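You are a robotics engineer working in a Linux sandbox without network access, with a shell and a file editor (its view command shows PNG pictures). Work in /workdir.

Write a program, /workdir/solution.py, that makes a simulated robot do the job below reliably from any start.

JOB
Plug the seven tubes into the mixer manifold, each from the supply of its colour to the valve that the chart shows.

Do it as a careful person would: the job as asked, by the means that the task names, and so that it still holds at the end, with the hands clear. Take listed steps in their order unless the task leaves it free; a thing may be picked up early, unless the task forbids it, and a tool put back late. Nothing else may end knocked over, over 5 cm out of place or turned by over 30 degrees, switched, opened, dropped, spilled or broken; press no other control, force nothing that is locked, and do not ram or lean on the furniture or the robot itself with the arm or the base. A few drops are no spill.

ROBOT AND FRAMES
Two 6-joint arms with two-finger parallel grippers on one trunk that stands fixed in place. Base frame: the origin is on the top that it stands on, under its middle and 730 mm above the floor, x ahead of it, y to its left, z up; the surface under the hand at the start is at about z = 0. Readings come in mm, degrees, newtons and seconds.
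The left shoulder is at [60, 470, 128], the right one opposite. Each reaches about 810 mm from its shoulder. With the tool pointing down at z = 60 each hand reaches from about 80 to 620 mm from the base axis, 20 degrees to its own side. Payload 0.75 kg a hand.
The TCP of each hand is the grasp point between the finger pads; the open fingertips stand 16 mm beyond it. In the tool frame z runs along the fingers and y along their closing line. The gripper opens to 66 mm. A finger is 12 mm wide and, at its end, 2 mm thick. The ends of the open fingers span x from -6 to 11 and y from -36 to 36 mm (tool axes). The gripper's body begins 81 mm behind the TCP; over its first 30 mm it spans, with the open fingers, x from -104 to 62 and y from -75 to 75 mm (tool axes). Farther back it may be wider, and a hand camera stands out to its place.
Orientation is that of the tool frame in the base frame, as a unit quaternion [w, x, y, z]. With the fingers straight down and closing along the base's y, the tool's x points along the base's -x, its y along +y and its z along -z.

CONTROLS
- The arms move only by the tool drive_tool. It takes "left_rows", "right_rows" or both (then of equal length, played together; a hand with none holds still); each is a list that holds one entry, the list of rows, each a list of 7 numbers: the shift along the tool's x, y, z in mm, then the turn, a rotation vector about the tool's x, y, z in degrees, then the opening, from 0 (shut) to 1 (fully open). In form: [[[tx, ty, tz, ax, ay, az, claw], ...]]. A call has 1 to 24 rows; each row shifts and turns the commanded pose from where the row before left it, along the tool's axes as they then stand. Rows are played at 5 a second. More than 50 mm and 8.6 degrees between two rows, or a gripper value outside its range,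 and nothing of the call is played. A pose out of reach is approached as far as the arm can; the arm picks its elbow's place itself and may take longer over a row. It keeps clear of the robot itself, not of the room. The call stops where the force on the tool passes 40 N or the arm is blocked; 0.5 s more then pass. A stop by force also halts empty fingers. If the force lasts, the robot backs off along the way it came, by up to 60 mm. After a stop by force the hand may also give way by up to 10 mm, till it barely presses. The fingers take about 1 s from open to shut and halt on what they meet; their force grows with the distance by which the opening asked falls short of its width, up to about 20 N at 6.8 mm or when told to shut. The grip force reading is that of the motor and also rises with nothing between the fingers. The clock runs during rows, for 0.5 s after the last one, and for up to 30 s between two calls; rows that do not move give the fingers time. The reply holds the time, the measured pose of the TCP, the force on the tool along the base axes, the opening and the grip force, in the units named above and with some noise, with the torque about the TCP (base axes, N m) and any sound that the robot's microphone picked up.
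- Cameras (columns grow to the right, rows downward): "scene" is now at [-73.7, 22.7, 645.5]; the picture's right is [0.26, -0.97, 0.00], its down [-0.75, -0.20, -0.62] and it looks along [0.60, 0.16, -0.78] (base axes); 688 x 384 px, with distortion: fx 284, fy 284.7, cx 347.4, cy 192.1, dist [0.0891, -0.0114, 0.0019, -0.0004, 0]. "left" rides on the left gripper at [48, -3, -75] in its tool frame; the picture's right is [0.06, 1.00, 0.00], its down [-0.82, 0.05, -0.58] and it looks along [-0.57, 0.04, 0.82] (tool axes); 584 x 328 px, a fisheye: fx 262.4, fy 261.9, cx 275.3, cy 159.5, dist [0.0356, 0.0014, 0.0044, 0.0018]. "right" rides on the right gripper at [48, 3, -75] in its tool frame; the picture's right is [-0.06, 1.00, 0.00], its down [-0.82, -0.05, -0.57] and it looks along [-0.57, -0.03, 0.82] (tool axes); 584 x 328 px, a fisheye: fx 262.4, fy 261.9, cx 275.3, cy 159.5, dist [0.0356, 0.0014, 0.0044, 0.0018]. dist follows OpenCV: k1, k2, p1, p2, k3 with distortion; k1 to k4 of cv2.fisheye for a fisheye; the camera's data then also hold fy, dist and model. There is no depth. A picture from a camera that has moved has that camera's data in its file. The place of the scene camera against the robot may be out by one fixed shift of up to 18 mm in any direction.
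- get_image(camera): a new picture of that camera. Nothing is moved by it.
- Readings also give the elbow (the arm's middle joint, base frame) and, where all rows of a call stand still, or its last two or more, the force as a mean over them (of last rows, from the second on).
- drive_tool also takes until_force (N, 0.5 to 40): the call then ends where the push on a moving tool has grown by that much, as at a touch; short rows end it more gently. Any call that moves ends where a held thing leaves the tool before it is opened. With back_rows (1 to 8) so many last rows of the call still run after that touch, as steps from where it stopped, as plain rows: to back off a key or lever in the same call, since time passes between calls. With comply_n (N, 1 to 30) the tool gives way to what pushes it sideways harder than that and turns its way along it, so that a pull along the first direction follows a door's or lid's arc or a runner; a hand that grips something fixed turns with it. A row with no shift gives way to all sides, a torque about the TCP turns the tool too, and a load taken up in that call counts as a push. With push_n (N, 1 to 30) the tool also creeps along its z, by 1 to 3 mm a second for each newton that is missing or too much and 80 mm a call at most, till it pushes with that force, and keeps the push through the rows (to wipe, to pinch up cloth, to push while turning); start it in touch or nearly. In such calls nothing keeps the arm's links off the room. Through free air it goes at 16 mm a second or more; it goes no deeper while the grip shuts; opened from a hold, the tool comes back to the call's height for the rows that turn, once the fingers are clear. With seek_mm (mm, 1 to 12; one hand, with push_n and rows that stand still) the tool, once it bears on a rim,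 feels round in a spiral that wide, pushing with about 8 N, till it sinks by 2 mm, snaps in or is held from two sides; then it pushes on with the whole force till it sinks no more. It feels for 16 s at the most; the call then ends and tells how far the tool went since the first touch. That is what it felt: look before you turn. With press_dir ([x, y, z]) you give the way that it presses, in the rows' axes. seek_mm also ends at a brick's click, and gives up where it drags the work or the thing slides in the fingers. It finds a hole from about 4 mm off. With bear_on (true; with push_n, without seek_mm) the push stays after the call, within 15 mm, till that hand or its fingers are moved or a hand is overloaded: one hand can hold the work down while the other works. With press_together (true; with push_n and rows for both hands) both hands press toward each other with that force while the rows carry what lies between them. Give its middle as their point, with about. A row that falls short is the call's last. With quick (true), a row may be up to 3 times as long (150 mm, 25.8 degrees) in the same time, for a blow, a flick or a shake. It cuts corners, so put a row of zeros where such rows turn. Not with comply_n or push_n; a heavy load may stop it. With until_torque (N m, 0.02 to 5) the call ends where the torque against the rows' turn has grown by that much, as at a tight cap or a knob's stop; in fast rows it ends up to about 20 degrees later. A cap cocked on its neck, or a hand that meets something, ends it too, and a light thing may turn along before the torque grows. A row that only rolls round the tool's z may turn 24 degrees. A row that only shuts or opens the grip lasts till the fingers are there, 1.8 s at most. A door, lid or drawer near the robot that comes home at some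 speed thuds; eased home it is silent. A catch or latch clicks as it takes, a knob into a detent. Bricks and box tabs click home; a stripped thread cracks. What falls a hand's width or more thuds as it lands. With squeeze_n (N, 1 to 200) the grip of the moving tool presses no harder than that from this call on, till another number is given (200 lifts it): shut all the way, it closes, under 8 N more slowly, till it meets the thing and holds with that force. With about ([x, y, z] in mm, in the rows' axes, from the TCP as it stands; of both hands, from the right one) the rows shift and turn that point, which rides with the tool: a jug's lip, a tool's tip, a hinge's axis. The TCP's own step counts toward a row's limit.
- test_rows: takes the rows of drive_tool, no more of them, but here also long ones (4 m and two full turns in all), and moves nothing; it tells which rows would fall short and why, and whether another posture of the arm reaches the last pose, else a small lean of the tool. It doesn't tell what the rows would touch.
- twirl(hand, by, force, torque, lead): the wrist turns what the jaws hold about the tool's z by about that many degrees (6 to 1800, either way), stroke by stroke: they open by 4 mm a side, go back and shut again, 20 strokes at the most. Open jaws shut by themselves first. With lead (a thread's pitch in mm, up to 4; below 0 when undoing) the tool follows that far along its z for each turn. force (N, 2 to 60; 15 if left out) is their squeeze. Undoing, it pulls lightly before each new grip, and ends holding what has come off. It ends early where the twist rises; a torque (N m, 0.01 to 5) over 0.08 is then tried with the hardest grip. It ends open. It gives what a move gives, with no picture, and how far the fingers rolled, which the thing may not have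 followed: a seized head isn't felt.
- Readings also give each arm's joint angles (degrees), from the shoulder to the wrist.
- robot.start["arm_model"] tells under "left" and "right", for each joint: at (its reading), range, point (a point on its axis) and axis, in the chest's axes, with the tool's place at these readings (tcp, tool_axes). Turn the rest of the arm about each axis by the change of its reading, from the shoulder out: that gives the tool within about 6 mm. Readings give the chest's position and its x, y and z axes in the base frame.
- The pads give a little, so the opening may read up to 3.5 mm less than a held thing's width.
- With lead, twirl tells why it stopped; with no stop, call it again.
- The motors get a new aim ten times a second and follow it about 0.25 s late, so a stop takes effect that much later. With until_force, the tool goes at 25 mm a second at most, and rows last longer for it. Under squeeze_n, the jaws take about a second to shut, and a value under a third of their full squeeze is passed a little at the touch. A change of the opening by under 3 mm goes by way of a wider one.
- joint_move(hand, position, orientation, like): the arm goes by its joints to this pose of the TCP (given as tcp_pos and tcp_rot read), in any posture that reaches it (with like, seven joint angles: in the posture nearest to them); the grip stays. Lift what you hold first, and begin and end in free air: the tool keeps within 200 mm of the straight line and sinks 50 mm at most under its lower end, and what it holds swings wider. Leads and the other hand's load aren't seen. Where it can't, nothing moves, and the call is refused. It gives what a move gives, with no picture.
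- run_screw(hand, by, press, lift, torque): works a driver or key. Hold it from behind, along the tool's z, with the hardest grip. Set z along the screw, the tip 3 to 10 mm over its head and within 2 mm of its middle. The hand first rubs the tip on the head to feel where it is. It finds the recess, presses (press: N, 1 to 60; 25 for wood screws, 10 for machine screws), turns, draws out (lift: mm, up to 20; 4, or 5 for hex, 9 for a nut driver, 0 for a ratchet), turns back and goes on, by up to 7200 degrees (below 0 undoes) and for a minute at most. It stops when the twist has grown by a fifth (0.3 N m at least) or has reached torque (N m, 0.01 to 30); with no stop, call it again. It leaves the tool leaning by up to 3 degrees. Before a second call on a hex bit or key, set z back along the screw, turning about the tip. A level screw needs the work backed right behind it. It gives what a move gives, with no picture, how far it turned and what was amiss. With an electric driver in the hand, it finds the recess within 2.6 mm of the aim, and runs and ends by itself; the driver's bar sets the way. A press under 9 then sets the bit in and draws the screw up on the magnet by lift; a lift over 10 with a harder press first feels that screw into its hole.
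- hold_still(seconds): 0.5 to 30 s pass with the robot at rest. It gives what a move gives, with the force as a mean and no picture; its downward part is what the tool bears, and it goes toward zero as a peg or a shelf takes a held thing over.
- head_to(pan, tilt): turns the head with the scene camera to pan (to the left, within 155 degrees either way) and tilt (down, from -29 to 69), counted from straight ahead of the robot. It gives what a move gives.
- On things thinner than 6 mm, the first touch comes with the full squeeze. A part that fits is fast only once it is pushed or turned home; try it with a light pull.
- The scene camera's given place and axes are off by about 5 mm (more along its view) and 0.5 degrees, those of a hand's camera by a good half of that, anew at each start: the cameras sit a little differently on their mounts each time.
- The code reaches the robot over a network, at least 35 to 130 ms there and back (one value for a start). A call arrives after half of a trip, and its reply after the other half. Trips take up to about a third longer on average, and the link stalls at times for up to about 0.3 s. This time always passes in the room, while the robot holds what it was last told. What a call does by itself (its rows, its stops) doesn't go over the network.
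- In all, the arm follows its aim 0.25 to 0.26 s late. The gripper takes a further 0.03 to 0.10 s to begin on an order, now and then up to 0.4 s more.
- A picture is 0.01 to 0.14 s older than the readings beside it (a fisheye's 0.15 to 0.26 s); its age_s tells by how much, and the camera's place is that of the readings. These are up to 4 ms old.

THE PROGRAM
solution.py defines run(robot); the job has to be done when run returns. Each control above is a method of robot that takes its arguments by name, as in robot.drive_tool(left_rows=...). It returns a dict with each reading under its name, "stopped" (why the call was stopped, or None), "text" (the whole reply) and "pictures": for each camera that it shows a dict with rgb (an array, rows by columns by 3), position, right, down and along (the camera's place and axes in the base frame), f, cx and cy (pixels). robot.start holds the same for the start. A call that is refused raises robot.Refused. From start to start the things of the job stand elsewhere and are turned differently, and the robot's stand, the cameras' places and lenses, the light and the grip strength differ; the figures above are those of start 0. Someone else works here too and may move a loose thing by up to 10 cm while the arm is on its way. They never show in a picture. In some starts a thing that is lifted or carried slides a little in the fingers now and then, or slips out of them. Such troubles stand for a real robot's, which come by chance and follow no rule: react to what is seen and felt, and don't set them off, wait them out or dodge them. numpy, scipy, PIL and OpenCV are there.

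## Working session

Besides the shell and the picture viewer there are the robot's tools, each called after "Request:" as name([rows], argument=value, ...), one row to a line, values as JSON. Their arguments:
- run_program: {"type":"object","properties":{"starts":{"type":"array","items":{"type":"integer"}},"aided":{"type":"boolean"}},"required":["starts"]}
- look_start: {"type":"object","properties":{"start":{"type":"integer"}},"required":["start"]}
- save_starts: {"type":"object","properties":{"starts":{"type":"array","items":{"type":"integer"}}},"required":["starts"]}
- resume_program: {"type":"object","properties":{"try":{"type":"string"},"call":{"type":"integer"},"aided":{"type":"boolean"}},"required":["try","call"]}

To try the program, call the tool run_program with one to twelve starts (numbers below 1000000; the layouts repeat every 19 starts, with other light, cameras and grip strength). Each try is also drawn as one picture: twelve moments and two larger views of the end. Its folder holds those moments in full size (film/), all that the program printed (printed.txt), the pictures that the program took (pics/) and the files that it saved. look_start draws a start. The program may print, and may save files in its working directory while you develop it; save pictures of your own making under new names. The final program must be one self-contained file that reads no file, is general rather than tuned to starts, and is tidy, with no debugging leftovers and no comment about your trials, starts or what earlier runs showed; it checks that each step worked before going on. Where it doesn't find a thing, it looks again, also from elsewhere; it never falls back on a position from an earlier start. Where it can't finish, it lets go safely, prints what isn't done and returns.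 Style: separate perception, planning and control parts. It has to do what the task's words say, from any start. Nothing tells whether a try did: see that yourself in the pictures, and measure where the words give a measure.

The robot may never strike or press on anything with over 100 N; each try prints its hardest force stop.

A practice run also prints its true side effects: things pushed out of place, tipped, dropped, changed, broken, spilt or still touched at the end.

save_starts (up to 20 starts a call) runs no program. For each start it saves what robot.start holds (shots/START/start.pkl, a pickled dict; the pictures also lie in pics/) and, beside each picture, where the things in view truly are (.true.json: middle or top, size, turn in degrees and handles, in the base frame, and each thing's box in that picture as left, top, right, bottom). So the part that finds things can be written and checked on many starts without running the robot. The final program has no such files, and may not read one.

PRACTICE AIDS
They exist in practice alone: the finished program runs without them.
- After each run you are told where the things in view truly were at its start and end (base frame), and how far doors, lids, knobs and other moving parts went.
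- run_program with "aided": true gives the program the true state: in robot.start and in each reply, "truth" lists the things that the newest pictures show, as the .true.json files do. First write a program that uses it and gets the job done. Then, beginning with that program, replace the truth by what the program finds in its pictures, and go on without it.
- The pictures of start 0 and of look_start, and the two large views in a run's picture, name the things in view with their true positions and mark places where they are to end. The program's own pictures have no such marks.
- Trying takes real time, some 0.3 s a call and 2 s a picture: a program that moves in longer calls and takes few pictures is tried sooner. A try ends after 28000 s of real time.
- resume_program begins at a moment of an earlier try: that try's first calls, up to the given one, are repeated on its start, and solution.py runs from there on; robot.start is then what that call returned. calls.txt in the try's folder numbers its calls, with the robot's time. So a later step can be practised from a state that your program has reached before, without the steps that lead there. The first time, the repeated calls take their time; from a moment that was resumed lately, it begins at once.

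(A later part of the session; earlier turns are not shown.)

```bash
cd /workdir; cat src/32_room.py src/33_grips.py
```

```text
def box_distance(points, low, high):
    beyond = np.maximum(np.asarray(low) - points, points - np.asarray(high))
    return length(np.maximum(beyond, 0)) + np.minimum(beyond.max(-1), 0)


def hand_balls(width):
    """Balls (x, y, z, radius in the tool frame) that fill the hand."""
    finger = np.array([(-0.5, 1, 15, 2), (5.5, 1, 15, 2), (2.5, 2, 6, 5), (2.5, 5, -4, 8), (3, 9, -18, 11),
                       (8, 14, -42, 17), (0, 22, -72, 21)]) + [0, width / 2, 0, 0]
    body = [(0, -28, -98, 30), (0, 28, -98, 30), (50, 0, -80, 16), (-82, 0, -108, 29), (-45, 0, -115, 24),
            (0, 0, -145, 36), (0, 0, -200, 42)]
    return np.vstack([finger, finger * [1, -1, 1, 1], body])


def tube_balls(points):
    """Balls along a tube, from pin to pin."""
    ends = [points[i] + np.outer([5, 10, 16, 22], unit(points[i] - points[j])) for i, j in ((0, 5), (-1, -6))]
    points = np.vstack([points, *ends])
    in_plug = length(points[:, None] - [end[0] for end in ends]).min(1) < 14
    return np.column_stack([points, np.where(in_plug, BODY_RADIUS, TUBE_RADIUS)])


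def drooping_balls(grip, overhang):
    """Balls in the tool frame along a tube that hangs from the fingers to both sides."""
    reach = np.linspace(-overhang, overhang, 13)[:, None]
    return np.insert(0.85 * (reach * unit(level(grip.R[:, 0])) - np.abs(reach) * Z) @ grip.R, 3, 10, axis=1)


def bent_tube(first, second):
    """The likely course of a tube between two plug poses."""
    t = np.linspace(0, 1, 100)[:, None]
    a, b = first(SLEEVE_END * Z), second(SLEEVE_END * Z)
    for handle in range(30, 160, 4):
        c, d = a - handle * first.R[:, 2], b - handle * second.R[:, 2]
        curve = (1 - t) ** 3 * a + 3 * t * (1 - t) * ((1 - t) * c + t * d) + t ** 3 * b
        if length(np.diff(curve, axis=0)).sum() > PLUG_SPACING + 2 * SLEEVE_END:
            break
    return np.vstack([np.linspace(first.p, a, 10), curve, np.linspace(b, second.p, 10)])


class Room:
    """What is known of the bench: the fixtures, and where each tube lies or is plugged."""

    LIMITS = np.array([(-60, -470, -1e3), (BACK_WALL, SIDE_WALL, 1e3)])

    def __init__(self):
        self.manifold = self.chart = None
        self.supplies, self.valves = [], []
        self.courses = {}
        self.plugged = {}

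    def socket_of(self, colour, row):
        return row, (self.supplies, self.valves)[row].index(colour)

    def seat(self, socket):
        """The pose of a plug that is home in the socket."""
        return self.manifold * Pose(SOCKETS[socket] + BODY_HALF * Z, plug_axes(-Z, X))

    def covers_manifold(self, tube):
        return np.sum((np.abs(self.manifold.local(tube.points)[:, :2]) < MANIFOLD_HALF).all(-1) * tube.seen) > 8

    def solid_distance(self, points):
        half = np.append(MANIFOLD_HALF, 0)
        distances = [
            -box_distance(points, *self.LIMITS),
            box_distance(self.manifold.local(points), -half - 80 * Z, half),
            box_distance(self.chart.local(points), (-100, CHART_SIDES[0], -200), (CHART_LENGTH, CHART_SIDES[1], 5)),
            length(points[..., :2]) - 50,
            box_distance(np.abs(points), (0, 365, -50), (165, 575, 80))]
        return np.min(distances, axis=0)

    def tube_distance(self, points, skip=()):
        balls = [tube_balls(course) for colour, course in self.courses.items() if colour not in skip]
        if not balls:
            return np.full(np.shape(points)[:-1], 1e3)
        balls = np.vstack(balls)
        distance, nearest = cKDTree(balls[:, :3]).query(points)
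        return distance - balls[nearest, 3]

    def clearances(self, tools, balls, skip=()):
        """For each tool pose, the distance of the hand's balls from solid things and from tubes."""
        centres, radii = np.array([tool(balls[:, :3]) for tool in tools]), balls[:, 3]
        above = np.where(radii > 15, centres[..., 2], 1e3)
        return ((np.minimum(self.solid_distance(centres), above) - radii).min(1),
                (self.tube_distance(centres, skip) - radii).min(1))


def direct_path(model, start, goal, step=30.0):
    """Poses that swing evenly round the shoulder, with the wrist's joints turning evenly too."""
    q0, q1 = model.joints(start), model.joints(goal)
    ends = np.array([start.p, goal.p]) - level(model.shoulder)
    polar = np.column_stack([length(level(ends)), bearing(ends), ends[:, 2]])
    count = int(max(length(goal.p - start.p) / step, np.abs(q1 - q0).max() / 12)) + 1
    while True:
        path = [Pose(level(model.shoulder + radius * heading(angle), z), model.pose(q).R)
                for (radius, angle, z), q in zip(np.linspace(*polar, count + 1), np.linspace(q0, q1, count + 1))]
        swing = max(length(turn_vector(a.R.T @ b.R)) for a, b in zip(path, path[1:])) / min(7.5, step / 2)
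        if swing <= 1:
            return path[1:]
        count = int(count * swing) + 1


def path_through(model, stops, step=30.0):
    legs = [(a, b) for a, b in zip(stops, stops[1:]) if not (np.allclose(a.p, b.p) and np.allclose(a.R, b.R))]
    return [pose for a, b in legs for pose in direct_path(model, a, b, step)] or stops[-1:]


def detours(room, model, start, goal):
    """Lists of stops between two poses, from the shortest way to the widest."""
    def upright(pose):
        out = level(pose.p - model.shoulder)
        return Pose(pose.p + max(320 - length(out), 0) * unit(out), turn_onto(pose.R[:, 2], -Z) @ pose.R)

    outer = max(room.manifold.local([start.p, goal.p])[:, 1], key=abs)
    corner = room.manifold(np.append((MANIFOLD_HALF + 70) * [-1, np.sign(outer)], 0))
    lifted = [[Pose(level(end.p, max(end.p[2], top)), end.R) for end in (start, goal)] for top in range(20, 330, 50)]
    yield from lifted
    for a, b in lifted:
        across = direct_path(model, a, b)
        middle = across[len(across) // 2]
        yield from ([a, Pose(level(corner, max(a.p[2], b.p[2])), middle.R), b], [a, upright(middle), b], [a], [b],
                    [upright(a), b], [a, upright(b)], [upright(a), upright(b)])


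def plan_route(room, model, start, goal, balls, step):
    """The first path that keeps the hand clear, or else the one that comes nearest to it."""
    need = np.minimum(np.min(room.clearances([start, goal], balls), axis=0) - 3, 25)
    least = min(model.margin(start) - 2, 0)
    routes = []
    for stops in detours(room, model, start, goal):
        if min(map(model.margin, stops)) < least:
            continue
        path = path_through(model, [start, *stops, goal], step)
        places = np.array([pose.p for pose in path])
        wanted = np.min([need[i] + 0.15 * length(places - end.p) for i, end in enumerate((start, goal))], axis=0)
        solid, loose = room.clearances(path, balls) - np.minimum(wanted, 25)
        if solid.min() < -20 or min(map(model.margin, path)) < least:
            continue
        slack = min(solid.min(), 0.5 * loose.min())
        if slack >= 0:
            return path
        routes.append((slack, path))
    if not routes:
        raise Setback("the arm has no free way")
    return max(routes, key=lambda route: route[0] - 0.03 * len(route[1]))[1]


def view_pose(mount, eye, target, top):
    """The tool pose from which its camera at eye sees target between the fingertips."""
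    along = unit(target - eye)
    right = unit(np.cross(along, top))
    axes = np.column_stack([right, np.cross(along, right), along]) @ turn(X, -10)
    return Pose(eye, axes) * mount.inverse()


def plan_views(room, arm, target, height, tops, lead=0.0):
    """Two tool poses side by side above target, the pictures' top toward one of the bearings."""
    inward = unit(level(arm.model.shoulder - target))
    now = arm.model.joints(arm.goal)
    options = []
    for top, back, closer, rise in product(heading(np.array(tops)), (-20, 40), (-70, 0, 60, 120), (height, 0.8 * height)):
        eye = target + rise * Z + (back + lead) * top + closer * inward
        tools = [view_pose(arm.mount, eye + side * np.cross(Z, top), target + lead * top, top) for side in (-45, 45)]
        score = (3 * min(*map(arm.model.margin, tools), 10) + min(np.min(room.clearances(tools, hand_balls(66))), 25)
                 - 0.02 * np.abs(arm.model.joints(tools[0]) - now).max() - 0.04 * abs(closer) + 0.08 * rise)
        options.append((score, tools))
    return max(options, key=lambda option: option[0])[1]


def plug_grip(slant, depth):
    """The tool in a plug's frame: it comes from +x, and its tips reach depth mm past the axis."""
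    R = grip_axes(Z, X, slant)
    return Pose(-depth * X - R @ FINGER_OUTLINE[0], R)


TABLE_GRIP, AIR_GRIP = plug_grip(42, BODY_RADIUS + 2), plug_grip(48, BODY_RADIUS + 2)


def straight_course(place):
    return place(np.outer(np.linspace(-0.5, 0.5, 25), (PLUG_SPACING + 2 * PIN_TIP) * X) + BODY_RADIUS * Z)


def plan_stage(room, colour):
    """Where to lay a tube in front of the manifold so that the plug at its +x end can be taken."""
    places = [Pose(np.array([x, room.manifold.p[1] + y, 0.0]), turn(Z, angle))
              for x, y, angle in product(range(70, 260, 10), range(-100, 1, 20), (65, 75, 85))]
    courses = np.array([straight_course(place) for place in places])
    tools = [place * Pose(PLUG_SPACING / 2 * X + BODY_RADIUS * Z, plug_axes(X)) * TABLE_GRIP for place in places]
    solid, loose = room.clearances(tools, hand_balls(PLUG_OPENING), [colour])
    scores = (np.minimum(solid, 14) + np.minimum(loose, 14)
              + 0.7 * np.minimum(room.solid_distance(courses).min(1), 55)
              + 0.3 * np.minimum(room.tube_distance(courses, [colour]).min(1), 25)
              - [0.02 * length(place.p[:2] - (190, 130)) + 0.05 * abs(bearing(place.R[:, 0]) - 80) for place in places])
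    return places[scores.argmax()]


def lies_at(tube, place):
    frame = tube.frame
    return length(frame.p - place.p) < 35 and abs(frame.R[:, 0] @ place.R[:, 1]) < 0.2


def plan_aside(room, tube, bounds):
    """A free place beside the manifold, within the bounds in which the tubes lay at first."""
    places = [Pose(np.array([x, y, 0.0]), turn(Z, angle))
              for x, y, angle in product(range(150, 560, 30), range(-200, 590, 10), range(-30, 31, 10))]
    courses = np.array([straight_course(place) for place in places])
    scores = (np.minimum(room.solid_distance(courses).min(1), 25)
              + np.minimum(room.tube_distance(courses, [tube.colour]).min(1), 25)
              - np.maximum(box_distance(courses[..., :2], *bounds), 0).max(1)
              - 0.04 * length(courses[:, 12] - tube.frame.p))
    return places[scores.argmax()]


def leant_into_reach(model, tool):
    """The tool, leant about its fingertips toward the shoulder if it is too far off; else None."""
    tips = tool(FINGERTIP)
    for lean in (0, 10, 20, 30):
        R = turn(np.cross(tips - model.shoulder, Z), lean) @ tool.R
        leant = Pose(tips - R @ FINGERTIP, R)
        if model.margin(leant) > 8 and angle_between(R[:, 2], -Z) < 50:
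            return leant
    return None


def plan_carry(room, model, tube, place):
    """Tool poses that take a tube, lift it, bring it over place and set it down, and its overhang."""
    about = wrap(bearing(place.p - room.manifold.p) - bearing(tube.frame.p - room.manifold.p))
    carries = [Pose(place.p, place.R @ turn(Z, flip)) * tube.frame.inverse() for flip in (0, 180)]
    carry = min(carries, key=lambda c: abs(wrap(bearing(c.R[:, 0]) - about)))
    middle = len(tube.points) // 2
    grips, costs, overhangs = [], [], []
    for i in range(middle - 42, middle + 43, 3):
        along = level(tube.direction(i))
        tips = level(tube.points[i], tube.points[i, 2] - 7 if tube.points[i, 2] > 9 else 0.0)
        for flip, lean, tilt in product((0, 180), (-30, -15, 0, 15, 30), (-14, 0, 14)):
            R = turn(along, tilt) @ upright_axes(bearing(along) + flip, lean)
            grips.append(Pose(tips - R @ FINGERTIP + 5 * np.sin(np.radians(abs(lean))) * Z, R))
            costs.append(0.25 * abs(i - middle) + 0.15 * abs(lean) + 0.4 * abs(tilt) + 20 * (tube.seen[i] < 0.3))
            overhangs.append(2 * (middle + abs(i - middle)))
    solid, loose = room.clearances(grips, hand_balls(TUBE_OPENING), [tube.colour])
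    scores = 2 * np.minimum(solid, 10) + 0.2 * np.minimum(solid, 25) + 2 * np.minimum(loose, 6) - costs
    for i in np.argsort(-scores)[:150]:
        lift = (overhangs[i] + 10) * Z
        down = carry * grips[i]
        down = down.shifted((6 - down(FINGERTIP)[2]) * Z)
        stops = [grips[i]] + [leant_into_reach(model, pose) for pose in (grips[i].shifted(lift), down.shifted(lift), down)]
        if (all(stops) and min(model.margin(grips[i].shifted(-back * grips[i].R[:, 2])) for back in (0, 50)) > 4
                and np.abs(np.diff([model.joints(stop) for stop in stops], axis=0)).max() < 200):
            return stops, overhangs[i]
    return None


def lies_on(upper, lower):
    """Whether the first tube crosses on top of the second."""
    a, b = tube_balls(upper.points), tube_balls(lower.points)
    overlap = a[:, None, 3] + b[:, 3] - 2 - length(a[:, None, :2] - b[:, :2])
    i, j = np.nonzero(overlap > max(0, overlap.max() - 2))
    if not len(i):
        return False
    seen = [np.append(tube.seen, np.repeat(tube.seen[[0, -1]], 4)) for tube in (upper, lower)]
    return np.mean(np.clip(a[i, 2] - b[j, 2], -6, 6) / 12 + seen[0][i] - seen[1][j]) > 0


def plan_hanging_grip(room, model, colour, plug, supply):
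    """The side from which the hand can best take a hanging plug; None if there is none."""
    pin, options = plug.R[:, 2], []
    for roll in range(-90, 91, 15):
        side = turn(pin, roll) @ (unit(level(plug.p - supply.p)) + Z)
        grip = Pose(plug.p, plug_axes(pin, side)) * AIR_GRIP
        tools = [grip.shifted(-back * grip.R[:, 2]) for back in (0, 30, 70)]
        solid, loose = np.min(room.clearances(tools, hand_balls(PLUG_OPENING), [colour]), axis=1)
        margin = min(map(model.margin, tools))
        twist = angle_between(turn_onto(pin, -Z) @ plug_axes(pin, side)[:, 0], -X)
        if solid > 1 and loose > -6 and margin > 2 and model.joints(grip)[5] < 60:
            options.append((min(solid, 10) + 2 * min(loose, 8) + min(margin, 10) - 0.06 * twist - 0.08 * abs(roll), side))
    return max(options, key=lambda option: option[0])[1] if options else None


def leaning(side, toward=0.0, degrees=0.0):
    """Axes of a plug with the hand at one bearing and the tube leaning toward another."""
    return turn(heading(toward + 90), degrees) @ plug_axes(-Z, heading(side))


def plan_side(room, model, colour, seat, held, sides):
    """The hand's bearing from a socket: the first of sides that leaves room enough."""
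    def score(side):
        tool = Pose(seat.p, leaning(side)) * held.inverse()
        tools = [tool, tool.shifted(40 * Z), tool.shifted(-40 * tool.R[:, 2])]
        balls = hand_balls(PLUG_OPENING)
        solid = room.clearances(tools, balls[balls[:, 3] > 15])[0].min()
        loose = room.clearances(tools, balls, [colour])[1].min()
        return 2 * min(solid, 10) + 0.5 * min(loose, 0) + 3 * min(*map(model.margin, tools), 8)

    return max(sides, key=lambda side: score(side) - 0.1 * abs(side - sides[0]))


def first_in_reach(model, held, plans):
    """The tool's path for the first list of plug poses that the arm can follow."""
    best, chosen = 0.0, None
    for stops in plans:
        tools = [stop * held.inverse() for stop in stops]
        if np.abs(np.diff([model.joints(tool) for tool in tools], axis=0)).max() > 170:
            continue
        path = path_through(model, tools, step=14)
        margin = min(*map(model.margin, path[2:]), 4)
        if margin > best:
            best, chosen = margin, path
        if best == 4:
            break
    if chosen is None:
        raise Setback("the arm cannot bring the plug to its socket")
    return chosen


def plan_raise(model, held, start, seat, side):
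    """From the table to above a supply, so that the tube comes to bend toward the robot."""
    return first_in_reach(model, held, (
        [start, Pose(start.p + [15, -40, 110], turn(Z, yaw) @ start.R),
         Pose(np.array([max(start.p[0] + 60, 260), y, 200]), leaning(62, toward, 55)),
         Pose(np.array([seat.p[0] - 40, min(seat.p[1], y + 100), 230]), leaning(side + 10, 175, 35)),
         Pose(level(seat.p, 160), leaning(side, 170, 20)), Pose(seat.p + 55 * Z, leaning(side, 170, 8))]
        for yaw, toward, y in product((-10, -25, 0), (205, 220, 235), (120, 60))))


def plan_arch(model, held, start, supply, seat, side):
    """Bends a tube from its supply over the other tubes to above its valve."""
    out, toward = bearing(start.p - supply.p), bearing(seat.p - supply.p)

    def stop(way, distance, height, lean, twist):
        return Pose(level(supply.p, height) + distance * heading(way),
                    leaning(side + twist + 0.3 * wrap(way - side), way + 180, lean))

    return first_in_reach(model, held, (
        [start, stop(out + swing, 160, max(120, start.p[2] + 25), 55, twist), stop(out + swing, 125, 175, lean, twist),
         stop(toward, 125, 175, lean - 10, twist), stop(toward, length(seat.p - supply.p) + 15, 135, 20, twist / 2),
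         Pose(seat.p + 55 * Z, leaning(side))]
        for swing, lean, twist in product((0, 20, 40), (70, 55), (0, 25, -25))))
```

```bash
cd /workdir; cat src/50_arm.py; cat dev/dbg.py dev/x1.py dev/build.sh dev/sum.sh
```

```text
# ======================================================================================
# Control
# ======================================================================================

class Arm:
    """Drives one arm to true poses, making up for its joints' offsets, sag and friction."""

    # Degrees by which a joint's command must lead: for weight, for friction, and for each N m.
    SAG = np.array([0.0, -0.5, 0.0, 0.3, 0.0, -0.1])
    PLAY = np.array([0.08, 0.7, 0.45, 0.2, 0.3, 0.15])
    GIVE = np.array([0.55, 0.2, 0.26, 0.7, 0.7, 0.0])

    def __init__(self, robot, side, room):
        self.robot, self.side, self.room = robot, side, room
        self.model = Kinematics(robot.start, side)
        self.reading = robot.start
        self.offsets, self.sense, self.trim = np.zeros(6), np.zeros(6), np.zeros(3)
        self.aim = self.goal = self.reported
        self.opening = min(self.width, 66.0)
        self.mount = self.reported.inverse() * View(self.picture()).pose

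    def read(self, name):
        return np.array(self.reading[f"{self.side}_{name}"], float)

    @property
    def reported(self):
        return Pose(self.read("tcp_pos"), Rotation.from_quat(np.roll(self.read("tcp_rot"), -1)).as_matrix())

    @property
    def pose(self):
        return self.model.pose(self.model.joints(self.reported) + self.offsets)

    @property
    def width(self):
        return float(self.read("width"))

    def picture(self):
        return self.robot.get_image(camera=self.side)["pictures"][self.side]

    def look(self):
        view = View(self.picture())
        view.pose = self.pose * self.mount
        view.hide_fingers(self.pose, self.width)
        return view

    def play(self, aims):
        """Commands these poses, one a row; returns what was heard meanwhile."""
        steps = [self.aim]
        for aim in aims:
            last = steps[-1]
            swing = turn_vector(last.R.T @ aim.R)
            count = int(max(length(aim.p - last.p) / 48, length(swing) / 8.4)) + 1
            steps += [Pose(last.p + t * (aim.p - last.p), last.R @ turn_by(t * swing))
                      for t in np.arange(1, count + 1) / count]
        heard = []
        for first in range(0, len(steps) - 1, 24):
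            part = steps[first:first + 25]
            rows = [[*a.local(b.p).round(6).tolist(), *turn_vector(a.R.T @ b.R).round(6).tolist(), self.opening / 66.0]
                    for a, b in zip(part, part[1:])]
            self.reading = self.robot.drive_tool(**{f"{self.side}_rows": [rows]})
            self.aim = part[-1]
            heard += re.findall(r"heard: (.*)", self.reading["text"])
            if self.reading["stopped"] or "out of reach" in self.reading["text"]:
                why = self.reading["stopped"] or "out of reach"
                self.restart()
                raise Setback(f"the {self.side} arm fell short: {why}")
        return " ".join(heard)

    def restart(self):
        """After a move that fell short, commands count from where the tool has got to."""
        self.aim, self.goal, self.trim = self.reported, self.pose, np.zeros(3)
        if not self.reading["stopped"]:
            with contextlib.suppress(self.robot.Refused):
                self.reading = self.robot.joint_move(hand=self.side, position=self.read("tcp_pos").tolist(),
                                                     orientation=self.read("tcp_rot").tolist())

    def follow(self, path, rest=0, force=None):
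        aims, before = [], self.model.joints(self.goal.shifted(self.trim))
        for pose in path:
            q = self.model.joints(pose.shifted(self.trim))
            self.sense = np.clip(self.sense + (q - before) / 0.05, -1, 1)
            command = q - self.offsets + self.SAG + self.PLAY * self.sense
            if force is not None:
                command += self.GIVE * self.model.torques(q, force)
            aims.append(self.model.pose(np.clip(command, *(self.model.limits + [1, -1]).T)))
            before = q
        self.goal = path[-1]
        return self.play(aims + aims[-1:] * rest)

    def move(self, *stops, step=30.0, rest=0):
        return self.follow(path_through(self.model, [self.goal, *stops], step), rest)

    def travel(self, goal, load=(), step=30.0):
        """Goes to goal by a free way; load is the balls of what the hand carries."""
        self.trim = np.zeros(3)
        balls = np.vstack([hand_balls(max(self.width, self.opening)), *load])
        self.follow(plan_route(self.room, self.model, self.goal, goal, balls, step), rest=1)

    def error(self, point=(0, 0, 0)):
        return self.pose(point) - self.goal(point)

    def approach(self, goal, step, point=(0, 0, 0)):
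        """Moves on from free air, making up for how far this point of the tool is off now."""
        error = 0.8 * self.error(point)
        self.trim, self.goal = self.trim - error, self.goal.shifted(error)
        return self.move(goal, step=step)

    def grip(self, opening):
        self.opening = opening
        self.play([self.aim] * 2)
        return self.width


# ---- development only ----
import pickle, time, traceback, functools
np.set_printoptions(precision=1, suppress=True, linewidth=200)
DBG = dict(views=[], moves=[], calls=[], truth=[], t=0)
def _wrap(owner, name, after):
    f = owner[name] if isinstance(owner, dict) else getattr(owner, name)
    def g(*a, **k):
        r = f(*a, **k); after(r, *a, **k); return r
    if isinstance(owner, dict): owner[name] = g
    else: setattr(owner, name, g)
class Tap:
    def __init__(s, robot): s.r = robot; s.start = robot.start; s.Refused = robot.Refused; s.n = 0
    def __getattr__(s, name):
        def g(**k):
            r = getattr(s.r, name)(**k); s.n += 1; DBG['n'] = s.n
            DBG['truth'] = r.get('truth', []); DBG['t'] = r.get('time', DBG['t'])
            for l in r['text'].split('\n'):
                if l.startswith('heard'): say(l)
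            return r
        return g
def say(*a): print('[%d %.0f]' % (DBG.get('n', 0), DBG['t']), *a)
def _view(v, owner):
    v.id = len(DBG['views']); arm = isinstance(owner, Arm)
    DBG['views'].append(dict(png=cv2.imencode('.png', v.rgb)[1], pose=(v.pose.p, v.pose.R), focal=v.focal, centre=v.centre, dist=v.dist, fisheye=v.fisheye,
        tool=(owner.pose.p, owner.pose.R) if arm else None, width=owner.width if arm else None, truth=DBG['truth'], n=DBG['n'], where=[f.name for f in traceback.extract_stack() if f.name not in ('g', '_view')][-3:]))
def _plain(x):
    if isinstance(x, View): return ('view', x.id, x.pose.p, x.pose.R, bool(x.clear.all()))
    if isinstance(x, Pose): return ('pose', x.p, x.R)
    if isinstance(x, Tube): return ('tube', x.colour, x.points, x.seen)
    if isinstance(x, Room): return ('room', _plain(vars(x)))
    if isinstance(x, (list, tuple)): return [_plain(y) for y in x]
    if isinstance(x, dict): return {k: _plain(y) for k, y in x.items()}
    return None if callable(x) or isinstance(x, Kinematics) else x
def _true(colour, plug):
    P = [t for t in DBG['truth'] if t['name'] == colour + ' plug']
    if not P or plug is None: return ''
    t = min(P, key=lambda t: length(t['centre'] - plug.p))
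    return 'err %s tilt %.0f/%s' % (plug(3 * Z) - t['centre'], angle_between(plug.R[:, 2], -Z), t.get('tilt'))
def _rec(name, show=None):
    def after(r, *a, **k):
        DBG['calls'].append((name, DBG['n'], _plain(a), _plain(r)))
        m = show and show(r, *a)
        if m is not None and m is not False: say(name, m)
    if name in globals(): _wrap(globals(), name, after)
def _ids(vs): return [v.id for v in vs]
_wrap(Arm, 'look', _view); _wrap(Job, 'scene', _view)
def _move(r, arm, aims):
    DBG['moves'].append((arm.side, DBG['n'], arm.model.joints(arm.aim), arm.model.joints(arm.reported), arm.model.joints(arm.goal) - arm.offsets, arm.sense.copy(), arm.trim.copy(),
                         arm.read('contact_force'), arm.read('ft_torque'), arm.width, arm.pose.p - arm.goal.p))
    if VERBOSE and any(f.name in VERBOSE for f in traceback.extract_stack()): say('  ', arm.side[0], arm.goal.p, 'err', arm.pose.p - arm.goal.p, 'F', arm.read('contact_force'), 'w', arm.width)
_wrap(Arm, 'play', _move)
_rec('fit_plug', lambda r, v, c, *a: not v[0].clear.all() and not any(f.name == 'find_hanging_plug' for f in traceback.extract_stack()) and '%s %s %s pin %s score %.2f %s' % (_ids(v), c, r[0].p, r[0].R[:, 2] * 10, r[1], '' if v[0].clear.all() else _true(c, r[0])))
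_rec('find_held_plug', lambda r, v, c, g: '%s %s %s slant %.1f score %.2f %s' % (_ids(v), c, r[0].p, angle_between(r[0].R[:, 2], Z), r[1], _true(c, DBG['job'].left.pose * r[0])))
_rec('find_hanging_plug', lambda r, v, c, s, *a: r[0] and 'az %.0f dist %.0f z %.0f score %.2f %s' % (bearing(r[0].p - s) % 360, length(level(r[0].p - s)), r[0].p[2], r[1], _true(c, r[0])))
_rec('track_manifold', lambda r, v, g, *a: (v.id, r and '%s %s' % (r.p - g.p, turn_vector(r.R @ g.R.T))))
_rec('trace_tube')
_rec('lies_on', lambda r, a, b: (a.colour, b.colour, bool(r)))
_rec('plan_carry', lambda r, room, m, t, p: r and '%s grip %s z %s release %s over %d' % (t.colour, r[0][0].p, r[0][0].R[:, 2] * 10, r[0][3].p, r[1]))
_wrap(globals(), 'calibrate', lambda r, m, mt, s, *a: len(s) > 4 and say('cal', r[0], r[1].p, r[2].p, r[3]))
VERBOSE = False
def debugged(body):
    def run(robot):
        t0 = time.time()
        try:
            body(Tap(robot))
        except Exception as e:
            say([(f.name, f.lineno) for f in traceback.extract_tb(e.__traceback__) if f.name != 'g'][2:], repr(e))
        finally:
            DBG.pop('job', None); pickle.dump(DBG, open('log.pkl', 'wb'))
        say('real', time.time() - t0); print(' ' * 3000)
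    return run
VERBOSE=()
_init=Setback.__init__
def _si(s,*a):
    _init(s,*a); say('SETBACK',[f.name for f in traceback.extract_stack() if f.name not in('g','_si')][-4:],*a, DBG['job'].left.read('joint angles') if 'job' in DBG else '')
Setback.__init__=_si
@debugged
def run(robot):
    job=DBG['job']=Job(robot); job.run(); job.scene()
#!/bin/bash
# build.sh [extra files...] : src + extras -> solution.py
cd /workdir; cat src/*.py "$@" > solution.py; python3 -m py_compile solution.py && wc -l solution.py
#!/bin/bash
# one line per run, then its setbacks
n=$(ls /workdir/runs | tail -1 | cut -c1-3)
for d in /workdir/runs/${2:-$n}_start${1:-*}; do p=$d/printed.txt
echo "== $(basename $d) snaps $(grep -c snap $p) az $(grep -o 'az [0-9]* dist [0-9]* z [0-9]*' $p | awk '{printf "%s/%s ",$2,$6}') $(grep -o '^.* real [0-9]*' $p)"
grep -e SETBACK -e Error -e True -e 'heard: [^s]' $p | tr -s ' ' | tr -d "'" | cut -c1-220 | head -${N:-8}; done
```

```bash
cd /workdir; cat src/60_job.py
```

```text
class Job:
    def __init__(self, robot):
        self.robot, self.room = robot, Room()
        self.left, self.right = (Arm(robot, side, self.room) for side in ("left", "right"))
        self.scene_fix = Pose(np.zeros(3), np.eye(3))
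        self.bounds = None

    # ---- Getting to know the bench ----

    def park(self, arm):
        rest = Pose(np.array([280.0, 480, 330] if arm is self.left else [190.0, -330, 300]), upright_axes(180))
        if length(arm.goal.p - rest.p) < 5:
            return
        if self.room.chart is None:
            arm.move(Pose(np.array([arm.goal.p[0], max(arm.goal.p[1], rest.p[1]), rest.p[2]]), arm.goal.R), rest)
        else:
            arm.travel(rest)

    def scene(self):
        view = View(self.robot.get_image(camera="scene")["pictures"]["scene"])
        view.pose = self.scene_fix * view.pose
        return view

    def prepare(self):
        room = self.room
        self.park(self.right)
        self.park(self.left)
        for pan, tilt in ((20, 53), (10, 48), (32, 48), (-10, 53)):
            self.robot.head_to(pan=pan, tilt=tilt)
            self.robot.hold_still(seconds=0.5)
            view = self.scene()
            manifold, chart = find_manifold(view), read_chart(view)
            if manifold and chart:
                break
        else:
            raise Setback("the manifold and its chart were not found")
        room.supplies, room.valves = name_colours(ring_colours(view, manifold)[SUPPLY]), chart[1]
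        room.manifold, room.chart = Pose(level(manifold.p, MANIFOLD_HEIGHT), manifold.R), chart[0]
        self.calibrate_left()
        R = turn(Z, bearing(room.manifold.R[:, 0]) - bearing(manifold.R[:, 0]))
        self.scene_fix = Pose(room.manifold.p - R @ manifold.p, R)
        view.pose = self.scene_fix * view.pose
        room.chart = (read_chart(view) or chart)[0]
        self.park(self.left)
        self.calibrate_right()
        self.park(self.right)

    def calibrate_left(self):
        front, side = (grip_axes(-Z, heading(angle), 42) for angle in (180, 90))
        views = [((-60, 0, 150), upright_axes(180)), ((0, -60, 110), upright_axes(-100)), ((36, 90, 70), side),
                 ((36, -40, 60), side), ((10, 0, 100), upright_axes(20)), ((-36, -90, 60), front),
                 ((-36, 90, 60), front)]
        self.calibrate(self.left, [Pose(self.room.manifold.p + p, R) for p, R in views], known=False)

    def calibrate_right(self):
        middle = self.room.manifold.p
        views = [((-40, -170, 250), -90), ((-20, -190, 170), -30), ((-110, -170, 160), -135),
                 ((-30, -170, 170), 180), ((-60, -130, 150), 140), ((-30, -190, 130), -90)]
        self.calibrate(self.right, [view_pose(self.right.mount, middle + eye, middle - 60 * Y, heading(top))
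                                    for eye, top in views], known=True)

    def calibrate(self, arm, tools, known):
        """Finds where the arm truly is from how its camera sees the manifold."""
        room, mount, first, sightings = self.room, arm.mount, self.room.manifold, []
        if not known:
            first = Pose(first.p, turn(Z, bearing(first.R[:, 0])))
        for tool in tools:
            if arm.model.margin(tool) < 0:
                continue
            arm.travel(tool)
            view = arm.look()
            seen = track_manifold(view, room.manifold, room.supplies, (), 21 if len(sightings) > 2 else 45)
            if seen:
                sightings.append((arm.model.joints(arm.reported), seen.inverse() * view.pose))
                offsets, arm.mount, manifold, misfits = calibrate(arm.model, mount, sightings, first, known)
                arm.goal = arm.model.pose(arm.model.joints(arm.goal) + offsets - arm.offsets)
                arm.offsets = offsets
                room.manifold = first if known else manifold
        if len(sightings) < 4 or np.median(misfits) > 2:
            raise Setback(f"the {arm.side} arm could not be measured against the manifold")

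    def sight_manifold(self, view, reach=6):
        room = self.room
        seen = track_manifold(view, room.manifold, room.supplies, room.plugged, reach)
        if seen is None:
            raise Setback("the manifold is not where it was")
        room.manifold = seen

    def survey(self):
        """Finds the loose tubes in the scene picture."""
        room = self.room
        self.park(self.left)
        self.park(self.right)
        view = self.scene()
        found = [find_tube(view, colour, room.manifold, room.chart)
                 for colour in COLOURS if colour not in room.plugged.values()]
        tubes = {tube.colour: tube for tube in found if tube}
        room.courses.update({colour: tube.points for colour, tube in tubes.items()})
        if self.bounds is None:
            points = np.vstack(list(room.courses.values()))[:, :2]
            self.bounds = points.min(0) - 30, points.max(0) + 30
        return tubes

    def look_at(self, arm, target, height, tops, lead=0.0):
        views, arm.opening = [], 66.0
        for tool in plan_views(self.room, arm, target, height, tops, lead):
            arm.travel(tool)
            views.append(arm.look())
        return views

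    def look_along(self, arm, frame):
        self.park(self.right if arm is self.left else self.left)
        return self.look_at(arm, frame.p, 260, bearing(frame.R[:, 0]) + np.array([0, 180]), lead=40)

    # ---- Laying a tube out ----

    def lay_out(self, colour):
        """Brings the tube to the table in front of the manifold; returns its frame there."""
        room = self.room
        for _ in range(5):
            tubes = self.survey()
            if colour not in tubes:
                raise Setback(f"the {colour} tube was not found")
            in_the_way = [name for name, tube in tubes.items() if name != colour and room.covers_manifold(tube)]
            if not in_the_way and lies_at(tubes[colour], plan_stage(room, colour)):
                return tubes[colour].frame
            place = self.carry((in_the_way + [colour])[0], tubes, aside=bool(in_the_way))
            if place:
                return place
        raise Setback(f"the {colour} tube could not be freed")

    def carry(self, colour, tubes, aside):
        """Lays the tube out or aside; if another one lies on it, that one is put aside instead."""
        room, tube = self.room, tubes[colour]
        arm = min(self.left, self.right, key=lambda a: length(a.model.shoulder - tube.frame.p))
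        views = self.look_along(arm, tube.frame)
        close = [other for other in tubes.values() if length(other.points[:, None] - tube.points).min() < 70]
        traced = {other.colour: trace_tube(views, other.colour, other.frame, room.manifold, room.chart) for other in close}
        tube = traced[colour]
        if tube is None:
            raise Setback(f"the {colour} tube is not where it was")
        room.courses.update({name: other.points for name, other in traced.items() if other})
        on_top = [name for name, other in traced.items() if other and name != colour and lies_on(other, tube)]
        if on_top:
            return self.carry(on_top[0], {name: tubes[name] for name in tubes if name != colour}, aside=True)
        place = plan_aside(room, tube, self.bounds) if aside else plan_stage(room, colour)
        plan = plan_carry(room, arm.model, tube, place)
        if plan is None:
            raise Setback(f"the {colour} tube is out of reach")
        (grip, up, over, release), overhang = plan
        arm.opening = TUBE_OPENING
        arm.travel(grip.shifted(-50 * grip.R[:, 2]))
        if not still_there(arm.look(), tube, grip(FINGERTIP)):
            raise Setback(f"the {colour} tube has moved")
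        with self.gripping(arm, TUBE_OPENING + 10) as way:
            arm.approach(grip.shifted(-18 * grip.R[:, 2]), step=12)
            arm.approach(grip.shifted(-2 * Z), step=5)
            if not 2 < arm.grip(1.0) < 9:
                raise Setback(f"the fingers missed the {colour} tube")
            del room.courses[colour]
            way += [grip, up]
            arm.move(up, step=15)
            arm.travel(over, drooping_balls(grip, overhang), step=20)
            arm.move(release, step=12)
            room.courses[colour] = (release * grip.inverse())(tube.points)
        return None if aside else place

    @contextlib.contextmanager
    def gripping(self, arm, opening):
        """Ends with the hand open and drawn back; after a setback its load first goes back its way."""
        way = []
        try:
            yield way
        except Setback:
            if way and arm.width > 2:
                with contextlib.suppress(Setback):
                    arm.move(*way[np.argmin([length(pose.p - arm.goal.p) for pose in way])::-1])
            raise
        finally:
            arm.grip(opening)
            arm.move(arm.goal.shifted(-50 * arm.goal.R[:, 2]), step=12)

    # ---- Plugging ----

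    def plug_supply(self, colour):
        arm, room = self.left, self.room
        place = self.lay_out(colour)
        views = self.look_along(arm, place)
        tube = trace_tube(views, colour, place, room.manifold, room.chart)
        if tube is None:
            raise Setback(f"the {colour} tube is not where it was laid")
        room.courses[colour] = tube.points
        plug = self.hover(colour, views, find_lying_plug(views, tube), Z, TABLE_GRIP)
        socket = room.socket_of(colour, SUPPLY)
        with self.gripping(arm, PLUG_OPENING) as way:
            held = self.take_plug(colour, plug, TABLE_GRIP)
            seat = room.seat(socket)
            side = plan_side(room, arm.model, colour, seat, held, range(45, 95, 5))
            way += [arm.goal, *plan_raise(arm.model, held, arm.goal * held, seat, side)]
            arm.follow(way)
            self.insert(colour, held, socket, side)
        room.courses[colour] = bent_tube(seat, Pose(level(seat.p, 45) - 165 * X, plug_axes(-X - Z)))

    def plug_valve(self, colour):
        arm, room = self.left, self.room
        supply, socket = room.seat(room.socket_of(colour, SUPPLY)), room.socket_of(colour, VALVE)
        spot = spot_hanging_plug(self.scene(), colour, supply.p, room.manifold, room.chart)
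        if spot is None:
            raise Setback(f"the free {colour} plug was not spotted")
        room.courses[colour] = bent_tube(supply, Pose(spot, plug_axes(unit(level(spot - supply.p)) - Z)))
        views = self.look_at(arm, spot, 190, bearing(supply.p - spot) + np.array([-40, 0, 40]))
        plug, score = find_hanging_plug(views, colour, supply.p, spot)
        if plug is None:
            raise Setback(f"the free {colour} plug was not found")
        room.courses[colour] = bent_tube(supply, plug)
        side = plan_hanging_grip(room, arm.model, colour, plug, supply)
        if side is None:
            raise Setback(f"the free {colour} plug is out of reach")
        plug = self.hover(colour, views, plug, side, AIR_GRIP)
        with self.gripping(arm, PLUG_OPENING) as way:
            held = self.take_plug(colour, plug, AIR_GRIP)
            seat = room.seat(socket)
            side = plan_side(room, arm.model, colour, seat, held, (180, 170, 190, 200, 210, 220))
            way += [arm.goal, *plan_arch(arm.model, held, arm.goal * held, supply, seat, side)]
            arm.follow(way)
            self.insert(colour, held, socket, side)
        room.courses[colour] = bent_tube(supply, seat)

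    def hover(self, colour, views, plug, side, grip):
        """Goes near a plug and returns its pose as seen from there, with x toward the hand."""
        arm = self.left
        tool = Pose(plug.p, plug_axes(plug.R[:, 2], side)) * grip
        arm.opening = PLUG_OPENING + 10
        arm.travel(tool.shifted(-70 * tool.R[:, 2]))
        arm.move(tool.shifted(-40 * tool.R[:, 2]), rest=1)
        view = arm.look()
        plug, _ = fit_plug(views + [view], colour, [plug], (1.5, 1.5, 1.5, 4, 4, 12))
        if plug_scores([view], colour, plug.p[None], plug.R[None], gap=1.0)[0] < 0.35:
            raise Setback(f"the {colour} plug has moved")
        return Pose(plug.p, plug_axes(plug.R[:, 2], side))

    def take_plug(self, colour, plug, grip):
        """Returns the plug's pose in the tool frame."""
        arm, tool = self.left, plug * grip
        arm.opening = PLUG_OPENING
        arm.approach(tool.shifted(-10 * tool.R[:, 2]), step=8)
        arm.approach(tool, step=4)
        if not 11 < arm.grip(0.0) < 17:
            raise Setback(f"the fingers missed the {colour} plug")
        held = arm.pose.inverse() * plug
        return self.see_held(colour, Pose(held.p * [1, 0, 1], plug_axes(held.R[:, 2] * [1, 0, 1], -X)), [arm.look()])

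    def see_held(self, colour, held, views):
        if self.left.width < 11:
            raise Setback(f"the {colour} plug slipped out of the fingers")
        return find_held_plug([view.riding(self.left.mount) for view in views], colour, held)[0]

    def insert(self, colour, held, socket, side):
        """Aims the held plug at the socket by eye, feels that it enters, and presses it home."""
        arm, room = self.left, self.room

        def tool_at(height, aside=0.0):
            seat = room.seat(socket)
            pin = seat.R[:, 2]
            middle = seat.p - (height + PIN_TIP - BODY_HALF) * pin + aside * heading(side)
            return Pose(middle, plug_axes(pin, heading(side))) * held.inverse()

        def tip_height():
            return room.manifold.local((arm.pose * held)(PIN_TIP * Z))[2]

        arm.move(arm.goal)
        for aside in (None, 0, 0, 2.5, -2.5):
            if aside is not None:
                arm.approach(tool_at(16), step=8)
            view = arm.look()
            self.sight_manifold(view)
            held = self.see_held(colour, held, [view])
            if aside is None:
                continue
            tip = held(PIN_TIP * Z)
            for height in (10, 6, 4, 3, 2.5):
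                arm.approach(tool_at(height, aside), 3.1, tip)
                if height < 5 and length(level(arm.error(tip))) < 0.6:
                    break
            arm.approach(tool_at(-6, aside), 2.5, tip)
            if tip_height() < -3.5:
                break
            arm.move(tool_at(25), step=5)
        else:
            raise Setback(f"the {colour} plug did not find its socket")
        for force in (3, 6, 9, 12, 14, 16, 18, 20, 22):
            if "snap" in arm.follow([tool_at(max(tip_height() - 3, -15), aside)], force=force * room.seat(socket).R[:, 2]):
                break
        else:
            raise Setback(f"the {colour} plug did not click in")
        room.plugged[socket] = colour
        arm.move(arm.pose)

    # ---- The whole job ----

    def connect(self, colour):
        room = self.room
        for _ in range(8):
            try:
                if room.socket_of(colour, SUPPLY) not in room.plugged:
                    self.plug_supply(colour)
                if room.socket_of(colour, VALVE) not in room.plugged:
                    self.plug_valve(colour)
                return
            except Setback as setback:
                print(f"Trying again, as {setback}.")
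                self.stand_clear()
        raise Setback(f"the {colour} tube could not be connected")

    def stand_clear(self):
        for arm in sorted((self.left, self.right), key=lambda arm: abs(arm.goal.p[1] - 100)):
            with contextlib.suppress(Setback):
                self.park(arm)

    def run(self):
        self.prepare()
        for colour in self.room.supplies[::-1]:
            self.connect(colour)
        self.stand_clear()
```

```bash
cd /workdir; N=30 bash dev/sum.sh; cat dev/lib.py dev/show.py dev/moves.py dev/mock.sh
```

```text
== 017_start0 snaps 14 az 171/45 174/28 179/50 179/43 133/42 156/53 176/40 165/47  [691 1062] real 1121
[328 476] SETBACK [run, connect, plug_valve, insert] the orange plug did not find its socket [ 69.7 27.3 0. 93.2 -57.5 59.1 -76.1]
== 017_start1 snaps 14 az 191/46 180/40 182/49 176/35 172/106 154/50 189/49 182/53  [637 1053] real 1004
[201 343] SETBACK [lay_out, carry, grip, play] the left arm fell short: stopped in row 1 (left hand): the force on the tool passed its limit at 45 N (the readings are from after the stop); the commanded pose is now the m
[216 368] SETBACK [lay_out, carry, grip, play] the left arm fell short: stopped in row 1 (left hand): the force on the tool passed its limit at 49 N (the readings are from after the stop); the commanded pose is now the m
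[442 732] SETBACK [run, connect, plug_valve, hover] the yellow plug has moved [ 49.3 -6.3 0. 112.8 6.4 83.5 -144.7]
== 017_start3 snaps 14 az 192/48 170/41 170/49 187/50 178/117 175/37 172/58  [620 992] real 984
[550 875] SETBACK [connect, plug_supply, insert, sight_manifold] the manifold is not where it was [ 4.3 23.2 0. 91.4 40.5 79.7 48.7]
== 017_start9 snaps 9 az 197/53 164/44 164/48 166/54 179/96 169/82  [448 729] real 695
[413 651] SETBACK [run, connect, plug_valve, hover] the yellow plug has moved [ 43.3 2.1 0. 107.8 20.1 88.6 -142.9]
[424 672] SETBACK [run, connect, plug_valve, hover] the yellow plug has moved [ 64.4 -5.6 0. 117.3 -5.9 81.5 -121.3]
[429 684] SETBACK [look_at, travel, follow, play] the left arm fell short: out of reach [-40.3 -67.7 0. 160.7 58. 93.9 39.4]
[432 692] SETBACK [look_at, travel, follow, play] the left arm fell short: out of reach [-40.9 -67.3 0. 160.6 57.4 94.4 39.1]
[436 701] SETBACK [look_at, travel, follow, play] the left arm fell short: out of reach [-40.5 -68.2 0. 160.8 58. 94. 39.8]
[440 709] SETBACK [look_at, travel, follow, play] the left arm fell short: out of reach [-39.6 -67.1 0. 160.6 57. 93.5 39.5]
[443 717] SETBACK [look_at, travel, follow, play] the left arm fell short: out of reach [-41.4 -67.1 0. 160.6 57.3 94.9 38.6]
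[447 725] SETBACK [look_at, travel, follow, play] the left arm fell short: out of reach [-38.1 -68.2 0. 160.9 57.9 92.3 41. ]
[448 729] SETBACK [run, run, run, connect] the yellow tube could not be connected [ -2.8 -22.7 0. 93.6 3.1 109.6 -5.3]
import glob,pickle,sys,os,json
for _f in sorted(glob.glob('/workdir/src/*.py')): exec(compile(open(_f).read(),_f,'exec'))
sys.path.append('/workdir/dev')
from mont import mont
np.set_printoptions(precision=2,suppress=True,linewidth=200)
def shot(s): return pickle.load(open(f'/workdir/shots/{s}/start.pkl','rb'))
def up(rgb,k): return cv2.resize(np.ascontiguousarray(rgb[:,:,::-1]),None,fx=k,fy=k,interpolation=cv2.INTER_CUBIC)
def dots(im,uv,k,col=(255,0,255),r=1,off=(0,0)):
    for u in uv.reshape(-1,2):
        if np.all(np.abs(u)<5000): cv2.circle(im,tuple(int(v) for v in np.round((u-off+.5)*k-.5)),r,col,-1)
def rays(v,uv):
    uv=np.asarray(uv,float).reshape(-1,1,2); K=np.array([[v.focal[0],0,v.centre[0]],[0,v.focal[1],v.centre[1]],[0,0,1]])
    n=(cv2.fisheye.undistortPoints(uv,K,v.dist[:4]) if v.fisheye else cv2.undistortPoints(uv,K,v.dist)).reshape(-1,2)
    return unit(np.c_[n,np.ones(len(n))])@v.pose.R.T
def tcp(r,side='left'): return Pose(np.array(r[side+'_tcp_pos'],float),Rotation.from_quat(np.roll(r[side+'_tcp_rot'],-1)).as_matrix())
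def calviews(s):
    """calibrated views of run 010"""
    K,x,N=pickle.load(open('/workdir/dev/sol.pkl','rb'))[s]; M=pickle.load(open('/workdir/dev/cal.pkl','rb'))[s][0]
    Mt=Pose(M.p+[x[0],x[1],x[15]],turn_by([x[16],x[17],x[2]])@M.R)
    L=pickle.load(open(f'/workdir/runs/010_start{s}/log.pkl','rb')); V=[]
    for tag,r,p in L[1:]:
        v=View(p['pictures']['left']); T=K.pose(K.joints(tcp(r))+x[3:9]); v.pose=T*Pose(x[9:12],turn_by(x[12:15]))*N; v.hide_fingers(T,66); v.truth=p.get('truth'); V.append(v)
    sc=View(L[0][2]['pictures']['scene']); F=find_manifold(sc); sc.pose.p+=Mt.p-F.p; sc.truth=L[0][2].get('truth')
    return Mt,sc,V
class Log:
    def __init__(s,run):
        s.dir=sorted(glob.glob(f'/workdir/runs/{run}'))[-1]; s.d=pickle.load(open(s.dir+'/log.pkl','rb')); s.name=os.path.basename(s.dir)
    def view(s,i):
        d=s.d['views'][i]; v=View.__new__(View); v.rgb=cv2.imdecode(d['png'],1); v.pose=Pose(*d['pose']); v.id=i
        for k in('focal','centre','dist','fisheye','truth','n','where','width'): setattr(v,k,d[k])
        v.clear=np.pad(np.ones(np.array(v.rgb.shape[:2])-4,np.float32),2)
        if d['tool']: v.tool=Pose(*d['tool']); v.hide_fingers(v.tool,d['width'])
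        return v
    def un(s,x):
        if isinstance(x,tuple):
            if x[0]=='view':
                v=s.view(x[1]); v.pose=Pose(x[2],x[3]); return v.riding(v.pose) if x[4] else v
            if x[0]=='room':
                r=Room(); vars(r).update(s.un(x[1])); return r
            return Pose(*x[1:]) if x[0]=='pose' else Tube(*x[1:])
        if isinstance(x,list): return [s.un(y) for y in x]
        if isinstance(x,dict): return {k:s.un(y) for k,y in x.items()}
        return x
    def calls(s,name,colour=None,ns=None):
        for nm,n,a,r in s.d['calls']:
            if nm==name and (colour is None or a[1]==colour) and (ns is None or n in ns): yield n,s.un(a),s.un(r)
def draw_plug(v,plug,half=45,k=3,col=(255,0,255),others=()):
    c=np.round(v.project(plug.p)).astype(int); im=up(cv2.getRectSubPix(v.rgb,(2*half+1,2*half+1),tuple(map(float,c))),k)
    for pl,cc in [(plug,col)]+[(o,(255,255,0)) for o in others]:
        p,al,f1,f2,_,sh=PLUG_EDGES[:6]; e=pl.local(v.pose.p)-p; f=((e*f1).sum(1)>0).astype(int)+((e*f2).sum(1)>0); m=(f==1)|((f==2)&(sh>0))
        dots(im,v.project(pl(p[m])),k,cc,1,c-half)
    return im

def draw_held(v,plug,half=40,k=4):
    c=np.round(v.project(plug.p)).astype(int); im=up(cv2.getRectSubPix(v.rgb,(2*half+1,2*half+1),tuple(map(float,c))),k)
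    dots(im,v.project(plug(HELD_EDGES[0])),k,(255,255,0),1,c-half); return im
def rooms():
    for s,(a,b,c,d) in pickle.load(open('/workdir/dev/rooms.pkl','rb')).items():
        r=Room(); r.manifold=Pose(a,b); r.chart=Pose(c,d); r.supplies=COLOURS; r.valves=['white','green','brown','yellow','blue','red','orange']; yield s,r
exec(open('/workdir/dev/lib.py').read())
L=Log(sys.argv[1]); sc=float(sys.argv[2]); cols=int(sys.argv[3]); N=len(L.d['views']); ids=[]
for a in sys.argv[4:]:
    ids+=list(range(N))[slice(*[int(x) if x else None for x in a.split(':')])] if ':' in a else [int(a)%N]
V=[L.view(i) for i in ids]
mont([cv2.resize(v.rgb[:,:,::-1],(int(584*sc),int(328*sc)),interpolation=cv2.INTER_AREA if sc<1 else cv2.INTER_CUBIC) if v.fisheye else cv2.resize(v.rgb[70:290,140:532,::-1],(int(584*sc),int(328*sc)),interpolation=cv2.INTER_CUBIC) for v in V],cols,'/workdir/v/a.png',[f'{v.id} n{v.n} {v.where[-1]}' for v in V])
exec(open('/workdir/dev/lib.py').read())
L=Log(sys.argv[1]); a,b=int(sys.argv[2]),int(sys.argv[3]); np.set_printoptions(precision=1)
for side,n,qc,qr,qg,s,trim,F,T,w,e in L.d['moves']:
    if a<=n<=b: print(n,side[0],Kinematics(shot(0),side).pose(qr).p.round(),'q',qr.round(),'c-q',qc-qr,'err',e,'F',F.round(),w)
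cd /workdir; export OMP_NUM_THREADS=1 OPENBLAS_NUM_THREADS=1
python3 dev/mock.py 0 1 2 4 5 6 7 8 > /tmp/m1 2>&1 & python3 dev/mock.py 9 10 11 13 14 15 17 18 > /tmp/m2 2>&1; wait; cat /tmp/m1 /tmp/m2 | tr -d "'"
```

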